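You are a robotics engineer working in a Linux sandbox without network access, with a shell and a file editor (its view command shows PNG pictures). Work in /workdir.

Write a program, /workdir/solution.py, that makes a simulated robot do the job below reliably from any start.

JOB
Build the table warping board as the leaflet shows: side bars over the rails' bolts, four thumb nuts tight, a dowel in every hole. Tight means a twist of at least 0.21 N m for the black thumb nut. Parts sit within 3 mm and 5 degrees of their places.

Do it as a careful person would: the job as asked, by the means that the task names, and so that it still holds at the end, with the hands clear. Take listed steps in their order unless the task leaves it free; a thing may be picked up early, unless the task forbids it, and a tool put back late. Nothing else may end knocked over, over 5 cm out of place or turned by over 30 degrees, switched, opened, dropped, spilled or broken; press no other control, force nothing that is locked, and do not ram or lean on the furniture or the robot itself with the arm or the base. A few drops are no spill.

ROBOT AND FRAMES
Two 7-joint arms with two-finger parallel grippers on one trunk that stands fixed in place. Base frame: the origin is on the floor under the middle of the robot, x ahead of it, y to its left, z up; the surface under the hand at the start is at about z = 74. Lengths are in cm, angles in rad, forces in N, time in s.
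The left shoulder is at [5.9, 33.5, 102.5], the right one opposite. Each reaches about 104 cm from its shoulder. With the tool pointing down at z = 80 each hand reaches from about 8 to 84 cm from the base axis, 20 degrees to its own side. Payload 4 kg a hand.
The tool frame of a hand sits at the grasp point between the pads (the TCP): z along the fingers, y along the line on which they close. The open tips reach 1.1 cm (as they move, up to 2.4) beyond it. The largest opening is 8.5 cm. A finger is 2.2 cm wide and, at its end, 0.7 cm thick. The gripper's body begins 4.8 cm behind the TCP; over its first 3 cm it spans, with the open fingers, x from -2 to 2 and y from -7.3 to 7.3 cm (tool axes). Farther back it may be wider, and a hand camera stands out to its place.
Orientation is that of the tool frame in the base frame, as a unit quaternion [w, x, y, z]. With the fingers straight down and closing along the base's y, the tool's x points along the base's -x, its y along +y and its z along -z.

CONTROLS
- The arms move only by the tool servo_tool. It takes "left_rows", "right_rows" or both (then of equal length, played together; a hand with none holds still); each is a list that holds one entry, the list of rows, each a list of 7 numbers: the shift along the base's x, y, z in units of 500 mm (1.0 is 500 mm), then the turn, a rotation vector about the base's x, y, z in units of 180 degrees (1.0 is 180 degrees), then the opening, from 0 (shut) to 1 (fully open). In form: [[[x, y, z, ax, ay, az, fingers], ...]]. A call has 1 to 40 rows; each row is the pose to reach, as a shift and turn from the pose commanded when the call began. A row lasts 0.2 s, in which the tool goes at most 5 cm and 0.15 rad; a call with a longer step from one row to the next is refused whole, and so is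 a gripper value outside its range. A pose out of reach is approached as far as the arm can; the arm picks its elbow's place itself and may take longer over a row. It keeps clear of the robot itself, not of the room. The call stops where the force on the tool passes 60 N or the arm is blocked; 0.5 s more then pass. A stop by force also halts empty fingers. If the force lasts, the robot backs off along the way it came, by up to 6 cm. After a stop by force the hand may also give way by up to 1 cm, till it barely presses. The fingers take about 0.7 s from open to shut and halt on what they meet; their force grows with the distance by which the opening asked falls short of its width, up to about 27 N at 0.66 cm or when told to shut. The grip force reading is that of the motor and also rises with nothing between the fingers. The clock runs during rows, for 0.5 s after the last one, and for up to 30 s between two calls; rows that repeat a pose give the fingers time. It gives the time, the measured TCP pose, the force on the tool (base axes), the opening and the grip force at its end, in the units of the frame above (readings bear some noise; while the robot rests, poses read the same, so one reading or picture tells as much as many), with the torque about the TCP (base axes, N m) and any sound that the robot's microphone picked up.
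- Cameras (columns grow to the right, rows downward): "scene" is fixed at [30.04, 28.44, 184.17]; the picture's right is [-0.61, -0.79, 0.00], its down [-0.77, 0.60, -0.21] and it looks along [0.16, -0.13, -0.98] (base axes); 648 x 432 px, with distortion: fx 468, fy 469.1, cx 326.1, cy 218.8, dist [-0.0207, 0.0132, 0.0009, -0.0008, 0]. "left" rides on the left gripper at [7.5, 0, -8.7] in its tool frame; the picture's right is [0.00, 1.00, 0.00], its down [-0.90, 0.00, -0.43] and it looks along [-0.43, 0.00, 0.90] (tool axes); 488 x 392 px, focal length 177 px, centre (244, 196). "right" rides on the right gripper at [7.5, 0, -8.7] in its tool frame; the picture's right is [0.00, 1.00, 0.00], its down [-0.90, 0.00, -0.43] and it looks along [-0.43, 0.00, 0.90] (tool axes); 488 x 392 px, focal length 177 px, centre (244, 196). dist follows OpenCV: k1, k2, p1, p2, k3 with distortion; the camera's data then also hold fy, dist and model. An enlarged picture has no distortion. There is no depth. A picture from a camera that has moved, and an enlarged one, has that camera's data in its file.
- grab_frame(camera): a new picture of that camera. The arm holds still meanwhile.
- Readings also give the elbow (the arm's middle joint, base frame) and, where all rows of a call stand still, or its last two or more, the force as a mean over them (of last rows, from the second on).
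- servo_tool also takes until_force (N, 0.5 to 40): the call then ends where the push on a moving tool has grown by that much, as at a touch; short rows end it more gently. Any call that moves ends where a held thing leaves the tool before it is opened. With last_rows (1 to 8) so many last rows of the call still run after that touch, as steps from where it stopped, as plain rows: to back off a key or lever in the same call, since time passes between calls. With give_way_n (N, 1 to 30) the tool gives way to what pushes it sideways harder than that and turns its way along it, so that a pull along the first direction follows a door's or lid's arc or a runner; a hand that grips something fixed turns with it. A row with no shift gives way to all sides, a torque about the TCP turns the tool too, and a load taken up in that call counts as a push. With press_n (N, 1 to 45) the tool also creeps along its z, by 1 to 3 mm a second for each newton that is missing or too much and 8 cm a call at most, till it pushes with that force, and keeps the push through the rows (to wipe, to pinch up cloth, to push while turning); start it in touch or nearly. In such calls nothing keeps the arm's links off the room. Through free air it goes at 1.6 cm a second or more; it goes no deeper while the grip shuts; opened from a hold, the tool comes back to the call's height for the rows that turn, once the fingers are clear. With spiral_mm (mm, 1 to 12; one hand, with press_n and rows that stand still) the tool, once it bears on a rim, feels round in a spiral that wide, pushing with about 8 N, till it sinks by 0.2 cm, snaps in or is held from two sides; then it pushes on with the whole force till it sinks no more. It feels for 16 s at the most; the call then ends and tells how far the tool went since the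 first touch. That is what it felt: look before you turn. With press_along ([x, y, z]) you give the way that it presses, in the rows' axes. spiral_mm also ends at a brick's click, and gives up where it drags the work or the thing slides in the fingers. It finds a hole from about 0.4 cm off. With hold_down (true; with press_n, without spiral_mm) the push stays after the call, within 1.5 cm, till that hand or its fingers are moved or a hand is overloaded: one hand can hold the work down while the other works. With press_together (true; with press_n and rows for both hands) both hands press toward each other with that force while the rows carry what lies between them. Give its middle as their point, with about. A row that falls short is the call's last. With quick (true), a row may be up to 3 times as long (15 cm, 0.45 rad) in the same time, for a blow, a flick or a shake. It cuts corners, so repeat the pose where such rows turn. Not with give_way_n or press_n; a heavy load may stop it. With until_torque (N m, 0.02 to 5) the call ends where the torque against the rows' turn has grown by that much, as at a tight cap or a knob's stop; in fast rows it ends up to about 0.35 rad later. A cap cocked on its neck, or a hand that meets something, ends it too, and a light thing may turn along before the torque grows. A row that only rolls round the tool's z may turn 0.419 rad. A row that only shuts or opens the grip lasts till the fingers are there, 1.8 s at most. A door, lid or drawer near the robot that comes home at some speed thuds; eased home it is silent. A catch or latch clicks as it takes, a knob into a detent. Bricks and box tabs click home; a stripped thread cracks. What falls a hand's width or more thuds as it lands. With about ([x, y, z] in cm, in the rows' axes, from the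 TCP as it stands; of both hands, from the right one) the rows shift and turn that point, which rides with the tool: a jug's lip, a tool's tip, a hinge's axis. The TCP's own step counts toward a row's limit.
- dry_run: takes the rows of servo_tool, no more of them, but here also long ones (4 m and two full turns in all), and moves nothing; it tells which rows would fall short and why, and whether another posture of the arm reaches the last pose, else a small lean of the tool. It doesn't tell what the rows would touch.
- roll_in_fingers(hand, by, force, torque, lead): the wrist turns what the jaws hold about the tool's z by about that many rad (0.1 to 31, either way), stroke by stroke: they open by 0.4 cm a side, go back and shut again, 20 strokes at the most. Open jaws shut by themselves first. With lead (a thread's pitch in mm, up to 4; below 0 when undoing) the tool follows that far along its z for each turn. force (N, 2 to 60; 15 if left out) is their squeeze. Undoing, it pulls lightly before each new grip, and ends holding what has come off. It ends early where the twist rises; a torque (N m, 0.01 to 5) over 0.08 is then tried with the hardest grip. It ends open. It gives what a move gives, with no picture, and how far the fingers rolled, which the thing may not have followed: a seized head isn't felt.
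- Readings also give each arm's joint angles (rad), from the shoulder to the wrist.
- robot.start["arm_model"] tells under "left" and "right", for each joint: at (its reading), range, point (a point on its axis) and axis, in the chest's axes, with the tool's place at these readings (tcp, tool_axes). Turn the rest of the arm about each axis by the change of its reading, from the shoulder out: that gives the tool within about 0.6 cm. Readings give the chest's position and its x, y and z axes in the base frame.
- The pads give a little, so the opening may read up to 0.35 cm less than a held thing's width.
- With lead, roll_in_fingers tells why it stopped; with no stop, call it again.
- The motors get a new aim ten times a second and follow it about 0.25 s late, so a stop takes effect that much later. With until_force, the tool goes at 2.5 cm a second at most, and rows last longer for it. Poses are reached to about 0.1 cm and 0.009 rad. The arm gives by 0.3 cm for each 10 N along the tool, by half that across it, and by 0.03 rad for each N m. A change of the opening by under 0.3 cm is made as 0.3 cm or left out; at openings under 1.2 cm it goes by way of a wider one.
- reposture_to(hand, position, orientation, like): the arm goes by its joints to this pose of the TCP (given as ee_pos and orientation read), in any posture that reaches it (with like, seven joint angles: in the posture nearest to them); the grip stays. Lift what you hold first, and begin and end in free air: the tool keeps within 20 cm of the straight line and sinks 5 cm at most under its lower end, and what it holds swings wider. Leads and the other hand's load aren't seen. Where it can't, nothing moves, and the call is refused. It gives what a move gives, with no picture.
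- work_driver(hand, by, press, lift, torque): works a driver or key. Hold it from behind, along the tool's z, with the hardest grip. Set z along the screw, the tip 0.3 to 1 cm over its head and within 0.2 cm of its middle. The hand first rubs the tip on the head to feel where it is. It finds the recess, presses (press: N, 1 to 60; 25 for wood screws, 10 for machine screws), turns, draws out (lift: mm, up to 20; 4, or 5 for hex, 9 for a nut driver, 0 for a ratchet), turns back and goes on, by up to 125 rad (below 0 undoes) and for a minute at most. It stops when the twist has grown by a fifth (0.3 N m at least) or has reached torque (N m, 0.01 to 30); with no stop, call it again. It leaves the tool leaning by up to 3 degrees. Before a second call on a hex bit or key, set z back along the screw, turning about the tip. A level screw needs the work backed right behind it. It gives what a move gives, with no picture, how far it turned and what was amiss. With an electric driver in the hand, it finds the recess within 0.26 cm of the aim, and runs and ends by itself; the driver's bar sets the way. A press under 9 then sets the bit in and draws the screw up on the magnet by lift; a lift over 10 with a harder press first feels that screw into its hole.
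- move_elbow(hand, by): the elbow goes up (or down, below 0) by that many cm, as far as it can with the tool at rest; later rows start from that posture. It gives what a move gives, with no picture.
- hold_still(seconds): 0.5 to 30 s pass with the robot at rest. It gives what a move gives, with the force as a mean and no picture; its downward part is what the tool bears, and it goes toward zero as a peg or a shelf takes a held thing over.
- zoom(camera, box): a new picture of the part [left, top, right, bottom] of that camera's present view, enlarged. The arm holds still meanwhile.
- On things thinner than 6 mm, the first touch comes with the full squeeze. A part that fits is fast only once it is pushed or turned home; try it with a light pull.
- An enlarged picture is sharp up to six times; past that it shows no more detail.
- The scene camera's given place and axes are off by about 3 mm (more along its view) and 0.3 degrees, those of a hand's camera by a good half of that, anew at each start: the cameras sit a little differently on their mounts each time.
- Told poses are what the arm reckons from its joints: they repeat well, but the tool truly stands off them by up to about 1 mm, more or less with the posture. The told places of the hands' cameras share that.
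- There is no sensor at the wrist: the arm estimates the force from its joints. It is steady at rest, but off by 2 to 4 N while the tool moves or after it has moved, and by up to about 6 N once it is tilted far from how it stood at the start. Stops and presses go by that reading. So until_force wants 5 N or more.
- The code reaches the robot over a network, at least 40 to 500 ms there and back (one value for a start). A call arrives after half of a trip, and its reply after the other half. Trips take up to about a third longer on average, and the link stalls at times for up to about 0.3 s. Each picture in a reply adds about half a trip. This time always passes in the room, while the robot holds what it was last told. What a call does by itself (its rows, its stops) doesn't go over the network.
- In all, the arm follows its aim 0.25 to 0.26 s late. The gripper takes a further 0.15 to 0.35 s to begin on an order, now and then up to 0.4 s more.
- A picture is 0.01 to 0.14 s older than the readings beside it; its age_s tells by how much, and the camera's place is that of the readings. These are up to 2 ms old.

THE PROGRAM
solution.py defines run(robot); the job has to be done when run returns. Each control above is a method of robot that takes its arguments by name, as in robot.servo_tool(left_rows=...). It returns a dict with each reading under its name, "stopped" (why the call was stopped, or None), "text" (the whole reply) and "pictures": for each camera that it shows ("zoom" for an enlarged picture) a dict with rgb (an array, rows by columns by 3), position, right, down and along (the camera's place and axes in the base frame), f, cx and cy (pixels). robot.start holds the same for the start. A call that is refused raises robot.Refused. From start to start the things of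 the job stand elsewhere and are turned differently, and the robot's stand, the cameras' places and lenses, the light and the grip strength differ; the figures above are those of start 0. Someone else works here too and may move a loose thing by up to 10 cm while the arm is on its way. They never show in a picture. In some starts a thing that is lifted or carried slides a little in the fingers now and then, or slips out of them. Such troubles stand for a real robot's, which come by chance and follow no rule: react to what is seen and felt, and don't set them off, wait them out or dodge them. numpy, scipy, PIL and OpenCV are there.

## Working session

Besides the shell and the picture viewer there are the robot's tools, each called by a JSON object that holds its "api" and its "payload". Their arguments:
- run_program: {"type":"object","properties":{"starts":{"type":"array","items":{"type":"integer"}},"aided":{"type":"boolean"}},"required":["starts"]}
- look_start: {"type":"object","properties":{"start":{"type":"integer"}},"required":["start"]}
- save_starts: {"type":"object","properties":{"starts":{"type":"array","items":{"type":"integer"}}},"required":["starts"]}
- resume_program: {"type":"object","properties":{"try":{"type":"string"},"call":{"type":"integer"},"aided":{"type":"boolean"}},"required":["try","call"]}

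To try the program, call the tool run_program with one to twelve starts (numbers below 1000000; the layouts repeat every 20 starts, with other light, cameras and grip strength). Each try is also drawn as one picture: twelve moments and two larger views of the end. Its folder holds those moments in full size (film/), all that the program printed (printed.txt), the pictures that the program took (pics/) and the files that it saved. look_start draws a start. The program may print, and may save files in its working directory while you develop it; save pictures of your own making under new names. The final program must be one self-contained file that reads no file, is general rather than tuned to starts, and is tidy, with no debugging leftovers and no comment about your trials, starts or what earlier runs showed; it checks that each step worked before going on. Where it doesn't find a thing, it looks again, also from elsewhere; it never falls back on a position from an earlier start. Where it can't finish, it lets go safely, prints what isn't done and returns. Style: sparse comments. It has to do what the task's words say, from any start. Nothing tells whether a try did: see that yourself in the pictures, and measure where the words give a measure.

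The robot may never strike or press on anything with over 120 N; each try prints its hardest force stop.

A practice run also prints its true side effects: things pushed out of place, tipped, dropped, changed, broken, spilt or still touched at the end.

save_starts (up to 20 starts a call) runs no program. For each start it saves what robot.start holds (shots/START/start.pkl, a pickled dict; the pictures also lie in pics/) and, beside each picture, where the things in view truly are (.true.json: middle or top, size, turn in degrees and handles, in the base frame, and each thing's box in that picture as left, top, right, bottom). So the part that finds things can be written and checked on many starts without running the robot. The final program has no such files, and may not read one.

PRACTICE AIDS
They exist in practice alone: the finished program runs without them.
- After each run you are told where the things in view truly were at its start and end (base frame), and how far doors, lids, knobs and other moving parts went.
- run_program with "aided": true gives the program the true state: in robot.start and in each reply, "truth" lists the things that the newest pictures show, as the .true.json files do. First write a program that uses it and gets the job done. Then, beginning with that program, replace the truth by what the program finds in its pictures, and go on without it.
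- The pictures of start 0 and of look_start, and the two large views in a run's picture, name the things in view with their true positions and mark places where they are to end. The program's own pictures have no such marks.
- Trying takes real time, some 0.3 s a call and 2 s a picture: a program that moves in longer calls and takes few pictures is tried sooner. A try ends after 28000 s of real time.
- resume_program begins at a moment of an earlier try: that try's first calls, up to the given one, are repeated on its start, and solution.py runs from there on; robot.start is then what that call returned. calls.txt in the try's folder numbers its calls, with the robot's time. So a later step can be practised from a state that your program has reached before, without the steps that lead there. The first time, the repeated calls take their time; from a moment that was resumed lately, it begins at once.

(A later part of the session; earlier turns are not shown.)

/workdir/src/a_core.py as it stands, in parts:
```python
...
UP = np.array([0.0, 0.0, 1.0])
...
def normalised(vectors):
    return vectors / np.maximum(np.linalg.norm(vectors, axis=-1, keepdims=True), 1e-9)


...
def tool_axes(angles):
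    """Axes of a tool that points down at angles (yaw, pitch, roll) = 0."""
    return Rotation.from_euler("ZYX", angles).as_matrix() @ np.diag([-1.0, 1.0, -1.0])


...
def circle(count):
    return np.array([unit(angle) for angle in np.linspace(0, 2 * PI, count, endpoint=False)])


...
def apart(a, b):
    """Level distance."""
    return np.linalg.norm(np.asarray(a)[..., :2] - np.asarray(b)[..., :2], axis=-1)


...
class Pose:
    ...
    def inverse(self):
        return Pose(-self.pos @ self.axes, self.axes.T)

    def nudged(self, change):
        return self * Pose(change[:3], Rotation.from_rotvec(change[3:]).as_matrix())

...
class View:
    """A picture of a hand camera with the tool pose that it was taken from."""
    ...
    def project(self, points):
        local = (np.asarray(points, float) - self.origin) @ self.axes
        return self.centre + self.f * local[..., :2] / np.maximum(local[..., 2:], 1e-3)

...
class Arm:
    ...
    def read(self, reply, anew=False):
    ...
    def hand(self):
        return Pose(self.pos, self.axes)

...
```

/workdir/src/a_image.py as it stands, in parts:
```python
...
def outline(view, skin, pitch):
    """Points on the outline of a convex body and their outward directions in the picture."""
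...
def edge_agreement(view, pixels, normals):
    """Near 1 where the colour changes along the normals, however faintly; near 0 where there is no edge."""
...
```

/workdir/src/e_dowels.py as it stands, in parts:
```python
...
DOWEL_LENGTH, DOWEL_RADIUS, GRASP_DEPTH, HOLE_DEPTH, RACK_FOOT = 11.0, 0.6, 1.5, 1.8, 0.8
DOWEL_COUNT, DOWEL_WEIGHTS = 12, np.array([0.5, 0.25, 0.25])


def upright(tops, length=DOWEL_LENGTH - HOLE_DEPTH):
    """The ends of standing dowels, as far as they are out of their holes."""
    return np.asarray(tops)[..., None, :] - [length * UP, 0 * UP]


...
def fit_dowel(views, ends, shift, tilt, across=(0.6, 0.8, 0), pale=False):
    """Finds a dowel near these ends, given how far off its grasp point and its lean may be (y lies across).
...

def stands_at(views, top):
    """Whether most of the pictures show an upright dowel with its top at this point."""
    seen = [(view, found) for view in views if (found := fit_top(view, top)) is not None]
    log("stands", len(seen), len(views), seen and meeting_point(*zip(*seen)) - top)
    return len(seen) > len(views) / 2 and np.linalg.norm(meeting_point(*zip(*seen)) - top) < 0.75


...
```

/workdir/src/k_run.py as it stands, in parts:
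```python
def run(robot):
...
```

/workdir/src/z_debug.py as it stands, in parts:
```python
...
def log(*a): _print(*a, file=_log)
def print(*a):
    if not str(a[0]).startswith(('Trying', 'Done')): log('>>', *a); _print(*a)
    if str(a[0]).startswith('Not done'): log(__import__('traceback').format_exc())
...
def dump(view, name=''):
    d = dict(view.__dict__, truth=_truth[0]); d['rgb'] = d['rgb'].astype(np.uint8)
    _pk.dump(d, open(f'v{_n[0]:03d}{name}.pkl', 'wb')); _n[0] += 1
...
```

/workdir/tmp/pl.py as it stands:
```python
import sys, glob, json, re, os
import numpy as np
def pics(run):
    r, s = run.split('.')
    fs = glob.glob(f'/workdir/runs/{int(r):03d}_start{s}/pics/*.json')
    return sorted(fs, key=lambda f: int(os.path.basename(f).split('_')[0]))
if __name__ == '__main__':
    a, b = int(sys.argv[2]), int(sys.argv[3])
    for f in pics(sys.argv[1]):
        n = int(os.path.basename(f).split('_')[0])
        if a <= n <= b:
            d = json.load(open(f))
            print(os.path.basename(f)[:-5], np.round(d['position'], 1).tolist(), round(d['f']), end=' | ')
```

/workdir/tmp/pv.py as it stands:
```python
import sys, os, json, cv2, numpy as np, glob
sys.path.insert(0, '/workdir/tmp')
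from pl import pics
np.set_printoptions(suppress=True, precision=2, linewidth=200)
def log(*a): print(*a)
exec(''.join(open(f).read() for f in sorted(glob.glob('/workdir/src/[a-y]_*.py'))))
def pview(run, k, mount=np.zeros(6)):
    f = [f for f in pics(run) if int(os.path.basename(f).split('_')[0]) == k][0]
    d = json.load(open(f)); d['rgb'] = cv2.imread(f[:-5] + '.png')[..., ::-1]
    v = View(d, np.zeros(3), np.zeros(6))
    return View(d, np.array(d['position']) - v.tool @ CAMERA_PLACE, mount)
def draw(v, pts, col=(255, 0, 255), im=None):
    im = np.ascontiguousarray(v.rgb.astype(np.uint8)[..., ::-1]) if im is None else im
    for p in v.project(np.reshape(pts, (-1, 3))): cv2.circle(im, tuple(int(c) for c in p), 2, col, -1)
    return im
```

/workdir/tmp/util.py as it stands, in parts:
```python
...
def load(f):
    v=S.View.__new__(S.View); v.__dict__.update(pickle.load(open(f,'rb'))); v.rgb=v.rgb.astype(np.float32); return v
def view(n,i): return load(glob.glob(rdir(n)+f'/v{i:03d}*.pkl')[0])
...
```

View /workdir/tmp/m.png

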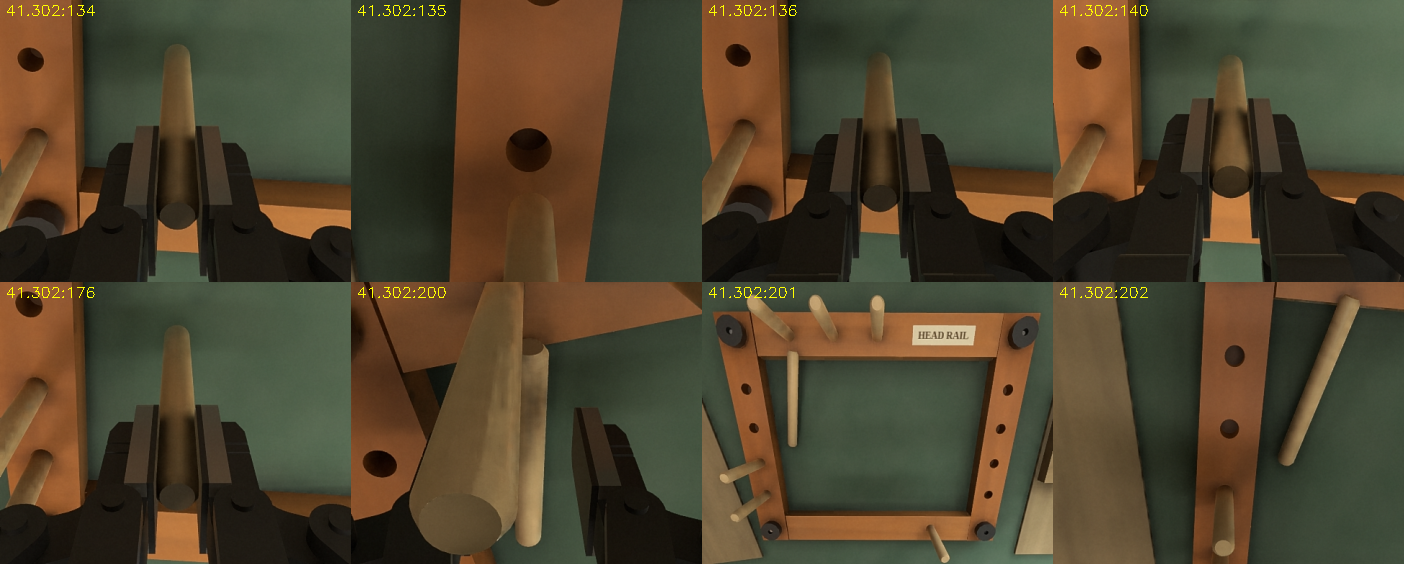

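```bash
cd /workdir/tmp && cat > hd.py <<'EOF'
import sys, glob, re, pickle
from pv import *
def mk(run, k):
    r, s = run.split('.')
    v = View.__new__(View); v.__dict__.update(pickle.load(open(glob.glob(f'/workdir/runs/{int(r):03d}_start{s}/v{k:03d}*.pkl')[0], 'rb'))); v.rgb = v.rgb.astype(np.float32); return v
def skin_of(ends):
    axis = normalised(ends[1] - ends[0]); side = normalised(np.cross([0.6, 0.8, 0], axis))
    P = Pose(ends[0], np.c_[side, np.cross(axis, side), axis])
    return P(np.vstack([r * circle(36) + h * UP for r, h in ((0.46, 0), (0.6, 0.3), (0.6, 10.7), (0.46, 11))]))
if __name__ == '__main__':
    ims = []
    for k in (134, 170, 176):
        v = mk('41.302', k); hand = Pose(v.tcp, v.tool)
        held = upright(GRASP_DEPTH * UP, DOWEL_LENGTH) @ tool_axes((0, 0, 0)) + 0.9 * UP
        ends, shown = fit_dowel([v], hand(held), (0.12, 0.05, 0.6), (0.005, 0.06), v.tool[:, 1])
        print(held, hand.inverse()(ends), shown, [(t['centre'], t['tilt']) for t in v.truth if 'dowel' in t['name'] and apart(t['centre'], v.tcp) < 2], hand(held).mean(0))
        im = cv2.resize(np.clip(v.rgb * 1.6, 0, 255).astype(np.uint8)[..., ::-1], None, fx=2, fy=2)
        for e, c in ((hand(held), (255, 0, 255)), (ends, (0, 255, 0))):
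            for p in v.project(outline(v, skin_of(e), 0.3)[0]): cv2.circle(im, tuple(int(2 * a) for a in p), 1, c, -1)
        ims.append(im[60:720, 320:660])
    cv2.imwrite('m.png', np.hstack(ims))
EOF
python3 hd.py
```

```text
[[ 0.   0.  10.4]
 [ 0.   0.  -0.6]] [[ 0.29  0.01 10.01]
 [-0.22 -0.01 -0.98]] [1.   0.8  0.77] [([41.2, 29.2, 81.7], 0)] [41.08 29.16 81.86]
[[ 0.   0.  10.4]
 [ 0.   0.  -0.6]] [[ 0.3  -0.01  9.91]
 [-0.25 -0.01 -1.08]] [1.   0.82 0.75] [([41.3, 29.2, 81.7], 0)] [41.18 29.15 81.62]
[[ 0.   0.  10.4]
 [ 0.   0.  -0.6]] [[ 0.49  0.01  9.33]
 [-0.57  0.01 -1.62]] [1.   0.81 0.74] [([43.7, 29.2, 81.7], 0)] [43.64 29.16 81.69]
```

View /workdir/tmp/m.png

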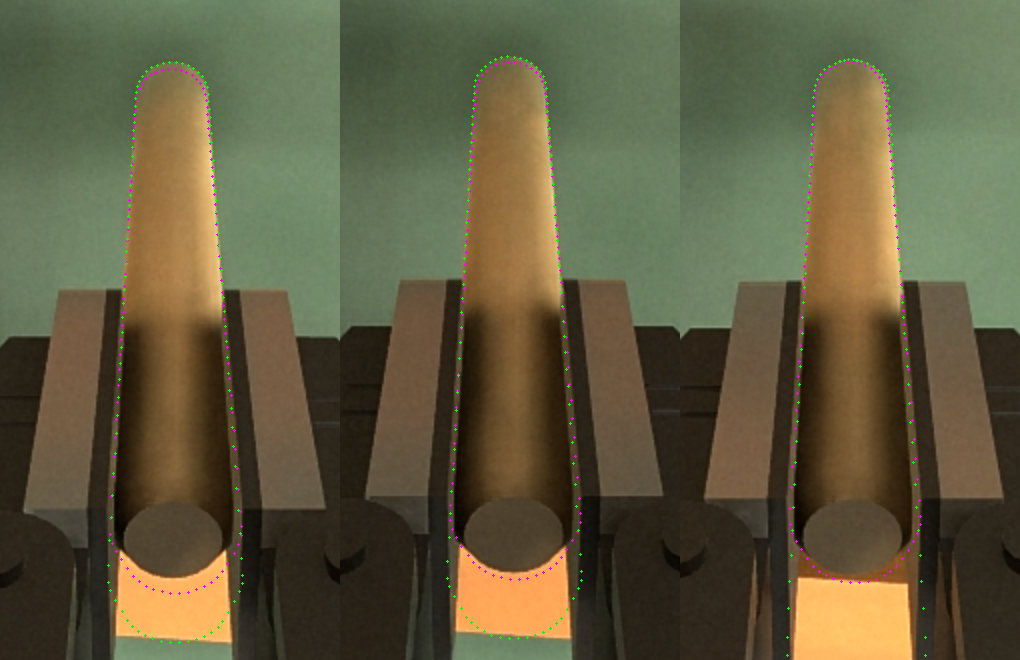

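```bash
cd /workdir && cat runs/03[129]*/log.txt runs/041*/log.txt | awk '/^dowel down/{n++; if ($3>1) m++} END{print n, m}'; python3 - <<'EOF'
def sub(f, a, b, n=1):
    s = open(f).read()
    assert s.count(a) == n, (f, a, s.count(a))
    open(f, 'w').write(s.replace(a, b))
sub('src/e_dowels.py', '''def stands_at(''', '''def fit_held_dowel(view, ends):
    """The ends of a dowel in the fingers, where it may have slid or swung, and how clearly its foot and top show."""
    pose = dowel_pose(ends, view.tool[:, 1])
    for aside, slide, swing in ((0, 1.5, 0.3), (0.1, 0.15, 0.03), (0.03, 0.05, 0.01)):
        counts = (7, 11, 5, 11) if aside else (1, 51, 1, 101)
        spans = [np.linspace(-a, a, n) for a, n in zip((aside, slide, aside / 8, swing), counts)]
        changes = np.array([(0, *change, 0) for change in itertools.product(*spans)])
        face, body = (outline(view, pose(skin), 0.13) for skin in (DOWEL_SKIN[-36:], DOWEL_SKIN))
        points, normals = map(np.vstack, zip(face, body))
        local, turns = pose.inverse()(points), Rotation.from_rotvec(changes[:, 3:]).as_matrix()
        agreement = edge_agreement(view, view.project(pose(changes[:, None, :3] + local @ turns.transpose(0, 2, 1))),
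                                   normals)
        foot, top = local[:, 2] < DOWEL_SKIN[0, 2] + 0.35, local[:, 2] > GRASP_DEPTH - 0.35
        shown = np.stack([agreement[:, part].mean(1) for part in (foot, top, ~foot & ~top)], 1)
        best = np.argmax(shown.sum(1) - 0.1 * np.abs(changes[:, 2]) - np.abs(changes[:, 4]))
        pose = pose.nudged(changes[best])
    return pose(upright(GRASP_DEPTH * UP, DOWEL_LENGTH)), shown[best]


def stands_at(''')
sub('src/e_dowels.py', '''def upright(''', '''def dowel_pose(ends, across):
    """The pose at a dowel's grasp point, with z toward the gripped end and y across."""
    axis = normalised(ends[1] - ends[0])
    side = normalised(np.cross(across, axis))
    return Pose(ends[1] - GRASP_DEPTH * axis, np.c_[side, np.cross(axis, side), axis])


def upright(''')
sub('src/e_dowels.py', '''np.array([0.5, 0.25, 0.25])
''', '''np.array([0.5, 0.25, 0.25])
DOWEL_SKIN = np.vstack([radius * circle(36) + (GRASP_DEPTH - depth) * UP for radius, depth in (
    (0.46, DOWEL_LENGTH), (DOWEL_RADIUS, DOWEL_LENGTH - 0.3), (DOWEL_RADIUS, 0.3), (0.46, 0))])
''')
EOF
cd tmp; cat > hd2.py <<'EOF'
from hd import *
import time
def nums(s): return [float(x) for x in re.findall(r'-?\d+\.?\d*(?:e-?\d+)?', s)]
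rows = []; t0 = time.time()
for f in sorted(glob.glob('/workdir/runs/03[129]*/log.txt') + glob.glob('/workdir/runs/04[1-9]*/log.txt')):
    r, s = re.search(r'(\d+)_start(\d+)', f).groups()
    if int(r) < int(sys.argv[1]): continue
    v = None; pitch = None
    for l in open(f):
        if l.startswith('  view'): v = int(l.split()[1])
        if l.startswith('DOWEL'): pitch = np.radians(nums(l)[4])
        if l.startswith('to stand') or l.startswith('to lie'): pitch = None
        if l.startswith('in hand') and l.count('[') == 3 and pitch is not None:
            vw = mk(f'{r}.{s}', v); hand = Pose(vw.tcp, vw.tool)
            held = upright(GRASP_DEPTH * UP, DOWEL_LENGTH) @ tool_axes((0, pitch, 0)) + 0.9 * UP
            ends, shown = fit_held_dowel(vw, hand(held))
            tr = [t for t in vw.truth or [] if 'dowel' in t['name']]
            tr = min(tr, key=lambda t: np.linalg.norm(t['centre'] - hand(held).mean(0))) if tr else None
            err = (ends.mean(0) - tr['centre']) @ vw.tool if tr else np.full(3, np.nan)
            tilt = np.degrees(np.arccos(abs(normalised(ends[1] - ends[0])[2])))
            rows.append((f'{int(r)}.{s}:{v}', err, round(tilt, 1), tr and tr['tilt'], shown, hand.inverse()(ends) - held, np.array(nums(l)[:6]), round(pitch, 2)))
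print(len(rows), time.time() - t0)
pickle.dump(rows, open('hd.pkl', 'wb'))
def show(r): print(r[0], 'err', r[1], 'tilt', r[2], r[3], 'shown', r[4], 'new', r[5][:, [0, 2]].ravel(), 'old', r[6][[0, 2, 3, 5]], r[7])
print('worst err'); [show(r) for r in sorted(rows, key=lambda r: -np.nan_to_num(np.linalg.norm(r[1])))[:14]]
print('low'); [show(r) for r in sorted(rows, key=lambda r: r[4].min())[:12]]
E = np.array([r[1] for r in rows if np.linalg.norm(r[1]) < 1]); print(E.mean(0), E.std(0), np.percentile([r[4] for r in rows], [5, 50], axis=0))
EOF
python3 hd2.py 31
```

```text
193 25
207 111.69522213935852
worst err
31.17:218 err [-2.52 -0.64 -3.01] tilt 7.2 13 shown [-0.06  0.51  0.67] new [-1.12 -0.8   0.18 -0.72] old [-2.04 -1.01  0.17 -0.8 ] 0.0
39.119:153 err [ 0.59 -1.17 -3.5 ] tilt 4.5 163 shown [0.4  0.53 0.4 ] new [-0.72 -1.21  0.11 -1.18] old [-0.42 -1.2   0.06 -1.19] 0.0
32.4:104 err [-0.72 -1.33 -3.14] tilt 7.0 16 shown [0.15 0.37 0.55] new [-1.19 -0.93  0.19 -0.84] old [-0.19 -0.88 -0.02 -0.88] 0.0
32.17:182 err [-0.18 -1.31 -2.77] tilt 8.8 16 shown [0.31 0.5  0.44] new [-1.47 -0.39  0.24 -0.25] old [-3.45 -1.    0.35 -0.32] 0.0
31.16:243 err [-2.85 -0.1   0.99] tilt 49.0 177 shown [0.38 0.18 0.77] new [ 0.21  0.27 -0.03  0.27] old [ 0.02 -0.01  0.09 -0.09] 0.0
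31.16:241 err [-2.83 -0.13  1.  ] tilt 51.6 180 shown [0.43 0.39 0.76] new [ 0.26  0.4  -0.04  0.4 ] old [ 0.01  0.39  0.33 -0.01] 0.0
32.4:134 err [-0.74 -0.64 -2.82] tilt 1.0 8 shown [-0.05  0.51  0.5 ] new [-0.09 -0.72  0.02 -0.72] old [-2.34 -1.38  0.37 -1.04] 0.0
31.14:185 err [-2.84 -0.24  0.56] tilt 51.7 2 shown [0.14 0.27 0.91] new [-0.12 -0.12  0.02 -0.12] old [ 0.    0.18  0.15 -0.01] 0.0
31.16:245 err [-2.68 -0.09  1.1 ] tilt 49.7 175 shown [0.35 0.09 0.79] new [ 0.02  0.24 -0.    0.24] old [-0.18 -0.58 -0.35 -0.37] 0.0
31.14:183 err [-2.79 -0.15  0.48] tilt 53.5 0 shown [0.14 0.29 0.91] new [-0.08 -0.28  0.01 -0.28] old [-0.07  0.27  0.13  0.02] 0.0
31.8:259 err [-2.66  0.02  0.84] tilt 48.7 3 shown [0.25 0.19 0.85] new [ 0.45 -0.08 -0.08 -0.07] old [-0.01  0.29  0.26 -0.04] 0.0
31.8:257 err [-2.59 -0.06  0.97] tilt 51.0 1 shown [0.13 0.64 0.85] new [ 0.51  0.04 -0.08  0.05] old [ 0.01  0.35  0.33 -0.07] 0.0
31.14:187 err [-2.61 -0.15  0.67] tilt 50.9 2 shown [0.09 0.15 0.9 ] new [-0.17 -0.03  0.03 -0.03] old [-0.37  0.68  0.19  0.06] 0.0
32.17:155 err [-0.25 -0.79 -2.5 ] tilt 8.0 11 shown [0.31 0.48 0.41] new [-1.33 -0.31  0.21 -0.21] old [-2.71 -1.75  0.06 -1.39] 0.0
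low
31.17:218 err [-2.52 -0.64 -3.01] tilt 7.2 13 shown [-0.06  0.51  0.67] new [-1.12 -0.8   0.18 -0.72] old [-2.04 -1.01  0.17 -0.8 ] 0.0
32.4:134 err [-0.74 -0.64 -2.82] tilt 1.0 8 shown [-0.05  0.51  0.5 ] new [-0.09 -0.72  0.02 -0.72] old [-2.34 -1.38  0.37 -1.04] 0.0
31.16:245 err [-2.68 -0.09  1.1 ] tilt 49.7 175 shown [0.35 0.09 0.79] new [ 0.02  0.24 -0.    0.24] old [-0.18 -0.58 -0.35 -0.37] 0.0
31.14:187 err [-2.61 -0.15  0.67] tilt 50.9 2 shown [0.09 0.15 0.9 ] new [-0.17 -0.03  0.03 -0.03] old [-0.37  0.68  0.19  0.06] 0.0
31.17:240 err [-2.05  0.03  0.83] tilt 37.2 178 shown [0.1  0.4  0.93] new [ 1.04  0.77 -0.15  0.84] old [ 0.19 -0.01  0.08  0.1 ] 0.0
31.17:310 err [-2.01  0.08  0.2 ] tilt 40.5 177 shown [0.11 0.57 0.86] new [ 0.17  0.42 -0.03  0.42] old [ 0.14 -0.18 -0.04 -0.01] 0.0
31.8:257 err [-2.59 -0.06  0.97] tilt 51.0 1 shown [0.13 0.64 0.85] new [ 0.51  0.04 -0.08  0.05] old [ 0.01  0.35  0.33 -0.07] 0.0
31.14:185 err [-2.84 -0.24  0.56] tilt 51.7 2 shown [0.14 0.27 0.91] new [-0.12 -0.12  0.02 -0.12] old [ 0.    0.18  0.15 -0.01] 0.0
31.17:238 err [-1.93  0.15 -0.25] tilt 38.7 180 shown [0.14 0.44 0.92] new [ 1.03 -0.4  -0.16 -0.33] old [-0.16  0.16  0.02 -0.02] 0.0
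31.14:183 err [-2.79 -0.15  0.48] tilt 53.5 0 shown [0.14 0.29 0.91] new [-0.08 -0.28  0.01 -0.28] old [-0.07  0.27  0.13  0.02] 0.0
31.16:356 err [-1.53 -0.04 -0.02] tilt 45.4 180 shown [0.15 0.47 0.87] new [-0.04 -0.51  0.01 -0.51] old [-0.04  0.35  0.21  0.11] 0.0
32.4:104 err [-0.72 -1.33 -3.14] tilt 7.0 16 shown [0.15 0.37 0.55] new [-1.19 -0.93  0.19 -0.84] old [-0.19 -0.88 -0.02 -0.88] 0.0
[-0.01  0.    0.01] [0.14 0.06 0.18] [[0.15 0.39 0.76]
 [0.94 0.72 0.92]]
```

```bash
cd /workdir && wc -l src/* && cat src/e_dowels.py
```

```text
   386 src/a_core.py
   160 src/a_image.py
   231 src/b_beams.py
    32 src/c_calib.py
   117 src/d_nuts.py
   171 src/e_dowels.py
   143 src/f_plan.py
   244 src/g_bench.py
   151 src/h_frame.py
   332 src/i_nuts.py
   329 src/j_dowels.py
    18 src/k_run.py
    57 src/z_debug.py
  2371 total


# A dowel is given by its two ends; the second is the one that is gripped, GRASP_DEPTH in from it.
DOWEL_LENGTH, DOWEL_RADIUS, GRASP_DEPTH, HOLE_DEPTH, RACK_FOOT = 11.0, 0.6, 1.5, 1.8, 0.8
DOWEL_COUNT, DOWEL_WEIGHTS = 12, np.array([0.5, 0.25, 0.25])
DOWEL_SKIN = np.vstack([radius * circle(36) + (GRASP_DEPTH - depth) * UP for radius, depth in (
    (0.46, DOWEL_LENGTH), (DOWEL_RADIUS, DOWEL_LENGTH - 0.3), (DOWEL_RADIUS, 0.3), (0.46, 0))])


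def dowel_pose(ends, across):
    """The pose at a dowel's grasp point, with z toward the gripped end and y across."""
    axis = normalised(ends[1] - ends[0])
    side = normalised(np.cross(across, axis))
    return Pose(ends[1] - GRASP_DEPTH * axis, np.c_[side, np.cross(axis, side), axis])


def upright(tops, length=DOWEL_LENGTH - HOLE_DEPTH):
    """The ends of standing dowels, as far as they are out of their holes."""
    return np.asarray(tops)[..., None, :] - [length * UP, 0 * UP]


def dowel_marks(view):
    """The tint, a lightness in which dowels stand out from what they lie on, and where the hue suits them."""
    rgb = blurred(view.rgb, max(view.f / 700, 0.6))
    hue = (redness(rgb) > -0.05) & (redness(rgb) < 0.38) & (greenness(rgb) < 0.28)
    return tint(rgb).astype(np.float32), np.dstack([np.log(rgb @ [0.4, 0.2, 0.4] + 6), hue]).astype(np.float32)


def dowel_match(view, ends, gap, pale):
    """For dowels between these ends (n x 2 x 3), how clearly their sides and each of their ends show (up to 1).

    Where the light falls on a dowel it is pale; else any change of colour counts."""
    marks = dowel_marks(view)[pale]

    def marks_at(points):
        return pick_pixels(marks, view.project(points).reshape(len(ends), -1, 2)).reshape(*points.shape[:-1], -1)

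    def contrast(points, ways):
        inner, outer = marks_at(points - gap * ways), marks_at(points + gap * ways)
        if pale:
            return np.clip((inner[..., 0] - outer[..., 0]) / 0.15, -0.3, 1) * inner[..., 1]
        return np.tanh(np.sum((inner - outer) ** 2, -1) / 0.6)

    axes, sights = normalised(ends - ends[:, ::-1]), normalised(ends - view.origin)
    across = normalised(np.cross(axes[:, :1], sights[:, :1]))
    spine = np.linspace(ends[:, 0], ends[:, 1], 14, axis=1)[:, 1:-1]
    sides = np.minimum(*(contrast(spine + DOWEL_RADIUS * way, way) for way in (across, -across)))
    slant = np.sum(axes * sights, -1, keepdims=True)
    along, slant, across = normalised(axes - slant * sights)[:, :, None], np.abs(slant)[..., None], across[:, None]
    cos, sin = (wave(np.linspace(-1, 1, 7))[:, None] for wave in (np.cos, np.sin))
    rims = ends[:, :, None] + 0.48 * (cos * slant * along + sin * across)
    tips = contrast(rims, normalised(cos * along + sin * slant * across)).mean(2)
    if not pale:
        beyond = marks_at(rims[:, :, 3:4] + along * [[0.3], [-0.25], [-0.5], [-0.75]])
        odd = np.sum((beyond - np.median(marks_at(spine), 1)[:, None, None])[..., 1:] ** 2, -1)
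        alike = 1 / (1 + (odd / 3) ** 2)
        tips *= alike[..., 1:].min(2) * (1 - 0.35 * alike[..., 0])
    return np.c_[sides.mean(1), tips]


def dowel_scores(views, ends, gap, pale):
    chunks = np.array_split(ends, len(ends) // 8000 + 1)
    return np.vstack([np.mean([dowel_match(view, chunk, gap, pale) for view in views], 0) for chunk in chunks])


def fit_dowel(views, ends, shift, tilt, across=(0.6, 0.8, 0), pale=False):
    """Finds a dowel near these ends, given how far off its grasp point and its lean may be (y lies across).

    Also tells how clearly its sides and ends show."""
    axis, length = normalised(ends[1] - ends[0]), np.linalg.norm(ends[1] - ends[0])
    side = normalised(np.cross(across, axis))
    start = Pose(ends[1] - GRASP_DEPTH * axis, np.c_[side, np.cross(axis, side), axis])
    local = upright(GRASP_DEPTH * UP, length)
    skin = np.vstack([radius * circle(36) + local[0] + height * UP
                      for radius, height in ((0.46, 0), (0.6, 0.3), (0.6, length - 0.3), (0.46, length))])
    freedom = np.r_[np.broadcast_to(shift, 3), np.broadcast_to(tilt, 2), 0.001]
    change, draws = np.zeros(6), freedom * np.random.default_rng(0).normal(size=(3000, 6))
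    for share, gap in ((1.3, 0.3), (0.6, 0.18), (0.3, 0.1)):
        trials = change + share * draws
        axes = Rotation.from_rotvec(trials[:, 3:]).apply(UP)
        scores = dowel_scores(views, start(trials[:, None, :3] + local[:, 2:] * axes[:, None]), gap, pale)
        change = trials[np.argmax(scores @ DOWEL_WEIGHTS - 0.005 * np.sum((trials / freedom) ** 2, 1))]
    pose, _ = fit_body(views, lambda view, at: outline(view, at(skin), 0.4), start, freedom, (0.15, 0.07), change)
    return pose(local), np.maximum(dowel_scores(views, pose(local)[None], 0.25 if pale else 0.12, pale)[0], 0)


def fit_top(view, top):
    """Where a standing dowel near this point has its top; None if no top shows."""
    face = top + 0.46 * circle(36)
    body = np.vstack([face] + [top + DOWEL_RADIUS * circle(36) - depth * UP for depth in (0.3, 4)])
    points, normals = map(np.vstack, zip(outline(view, face, 0.1), outline(view, body, 0.15)))
    upper = points[:, 2] > top[2] - 3
    shifts = plane_grid(np.zeros(3), 0.9, 0.03).reshape(-1, 1, 3)
    scores = edge_agreement(view, view.project(points[upper] + shifts), normals[upper]).mean(1)
    log("top", shifts[scores.argmax(), 0], scores.max().round(2))
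    return top + shifts[scores.argmax(), 0] if scores.max() > 0.55 else None


def fit_held_dowel(view, ends):
    """The ends of a dowel in the fingers, where it may have slid or swung, and how clearly its foot and top show."""
    pose = dowel_pose(ends, view.tool[:, 1])
    for aside, slide, swing in ((0, 1.5, 0.3), (0.1, 0.15, 0.03), (0.03, 0.05, 0.01)):
        counts = (7, 11, 5, 11) if aside else (1, 51, 1, 101)
        spans = [np.linspace(-a, a, n) for a, n in zip((aside, slide, aside / 8, swing), counts)]
        changes = np.array([(0, *change, 0) for change in itertools.product(*spans)])
        face, body = (outline(view, pose(skin), 0.13) for skin in (DOWEL_SKIN[-36:], DOWEL_SKIN))
        points, normals = map(np.vstack, zip(face, body))
        local, turns = pose.inverse()(points), Rotation.from_rotvec(changes[:, 3:]).as_matrix()
        agreement = edge_agreement(view, view.project(pose(changes[:, None, :3] + local @ turns.transpose(0, 2, 1))),
                                   normals)
        foot, top = local[:, 2] < DOWEL_SKIN[0, 2] + 0.35, local[:, 2] > GRASP_DEPTH - 0.35
        shown = np.stack([agreement[:, part].mean(1) for part in (foot, top, ~foot & ~top)], 1)
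        best = np.argmax(shown.sum(1) - 0.1 * np.abs(changes[:, 2]) - np.abs(changes[:, 4]))
        pose = pose.nudged(changes[best])
    return pose(upright(GRASP_DEPTH * UP, DOWEL_LENGTH)), shown[best]


def stands_at(views, top):
    """Whether most of the pictures show an upright dowel with its top at this point."""
    seen = [(view, found) for view in views if (found := fit_top(view, top)) is not None]
    log("stands", len(seen), len(views), seen and meeting_point(*zip(*seen)) - top)
    return len(seen) > len(views) / 2 and np.linalg.norm(meeting_point(*zip(*seen)) - top) < 0.75


def spot_standing_dowels(views, centre, half):
    """Tops at the height of the centre on which all the views agree, best first."""
    step = 0.2
    grid, scores = plane_grid(centre, half, step), []
    for view in views:
        light, hue = np.moveaxis(np.nan_to_num(view.sample(grid, dowel_marks(view)[1])), -1, 0)
        rise = ring_mean(light, 0, 0.4 / step) - np.sort(shifted_round(light, 0.95 / step, 16), 0)[8:11].mean(0)
        body = dowel_scores([view], upright(grid.reshape(-1, 3)), 0.3, True) @ [0.4, 0.3, 0.3]
        scores.append((np.clip(rise / 0.2, -0.3, 1) * ring_mean(hue, 0, 0.4 / step) + body.reshape(hue.shape)) / 2)
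    score = blurred((np.mean(scores, 0) + np.min(scores, 0)) / 2, 0.7)
    cells = peaks(score, 0.33, 19)
    log("tops", score[cells])
    return grid[cells]


def pale_ridges(view, centre, half):
    """Middles and directions of strips as wide as a dowel at the height of the centre, best first."""
    marks, found, ridges = dowel_marks(view)[1], [], []
    for yaw in np.arange(0, PI, 0.08):
        grid = Pose.flat(centre, yaw)(plane_grid(np.zeros(3), half, 0.2))
        light, hue = np.moveaxis(np.nan_to_num(view.sample(grid, marks)), -1, 0)
        ridge = np.clip((light - np.maximum(np.roll(light, 5, 1), np.roll(light, -5, 1))) / 0.2, 0, 1) * hue
        score = blurred(ndimage.uniform_filter1d(ridge, 45, 0), 1.5)
        cells = peaks(score, 0.25, (41, 7))
        found += [(value, point, yaw) for value, point in zip(score[cells], grid[cells])]
    for _, point, yaw in sorted(found, key=lambda entry: -entry[0]):
        if all(np.any(np.abs(other.inverse()(point)[:2]) > [6, 0.9]) for other in ridges):
            ridges.append(Pose.flat(point, yaw))
    return ridges


def spot_fallen_dowels(views, centre, half):
    """The ends of what looks like dowels that lie or lean around the centre, best first."""
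    found, eye = [], views[0].origin
    slide, rise, slope = (values.reshape(-1, 1, 1) for values in np.meshgrid(
        np.arange(-3, 3.1, 0.5), np.arange(-1.2, 6, 0.3), np.arange(-1.2, 1.21, 0.06)))
    for ridge in pale_ridges(views[0], at_height(centre, TABLE + 1.8), half)[:30]:
        way, sight = ridge.axes[:, 0], (eye - ridge.pos) / (eye - ridge.pos)[2]
        axes = np.cos(slope) * way + np.sin(slope) * normalised(sight - sight @ way * way)
        trials = ridge.pos + slide * way + rise * sight + axes * [[-DOWEL_LENGTH / 2], [DOWEL_LENGTH / 2]]
        trials = trials[np.abs(trials[:, :, 2].min(1) - TABLE - 1.9) < 1.7]
        scores = dowel_scores(views, trials, 0.4, True) @ DOWEL_WEIGHTS
        if scores.max() > 0.4:
            ends, shown = fit_dowel(views, trials[scores.argmax()], 0.3, 0.04, pale=True)
            found.append((shown[0] * shown.prod(), ends))
    log("fallen?", sorted([round(score, 2) for score, _ in found])[::-1][:4])
    return [ends for score, ends in sorted(found, key=lambda entry: -entry[0]) if score > 0.12]
```

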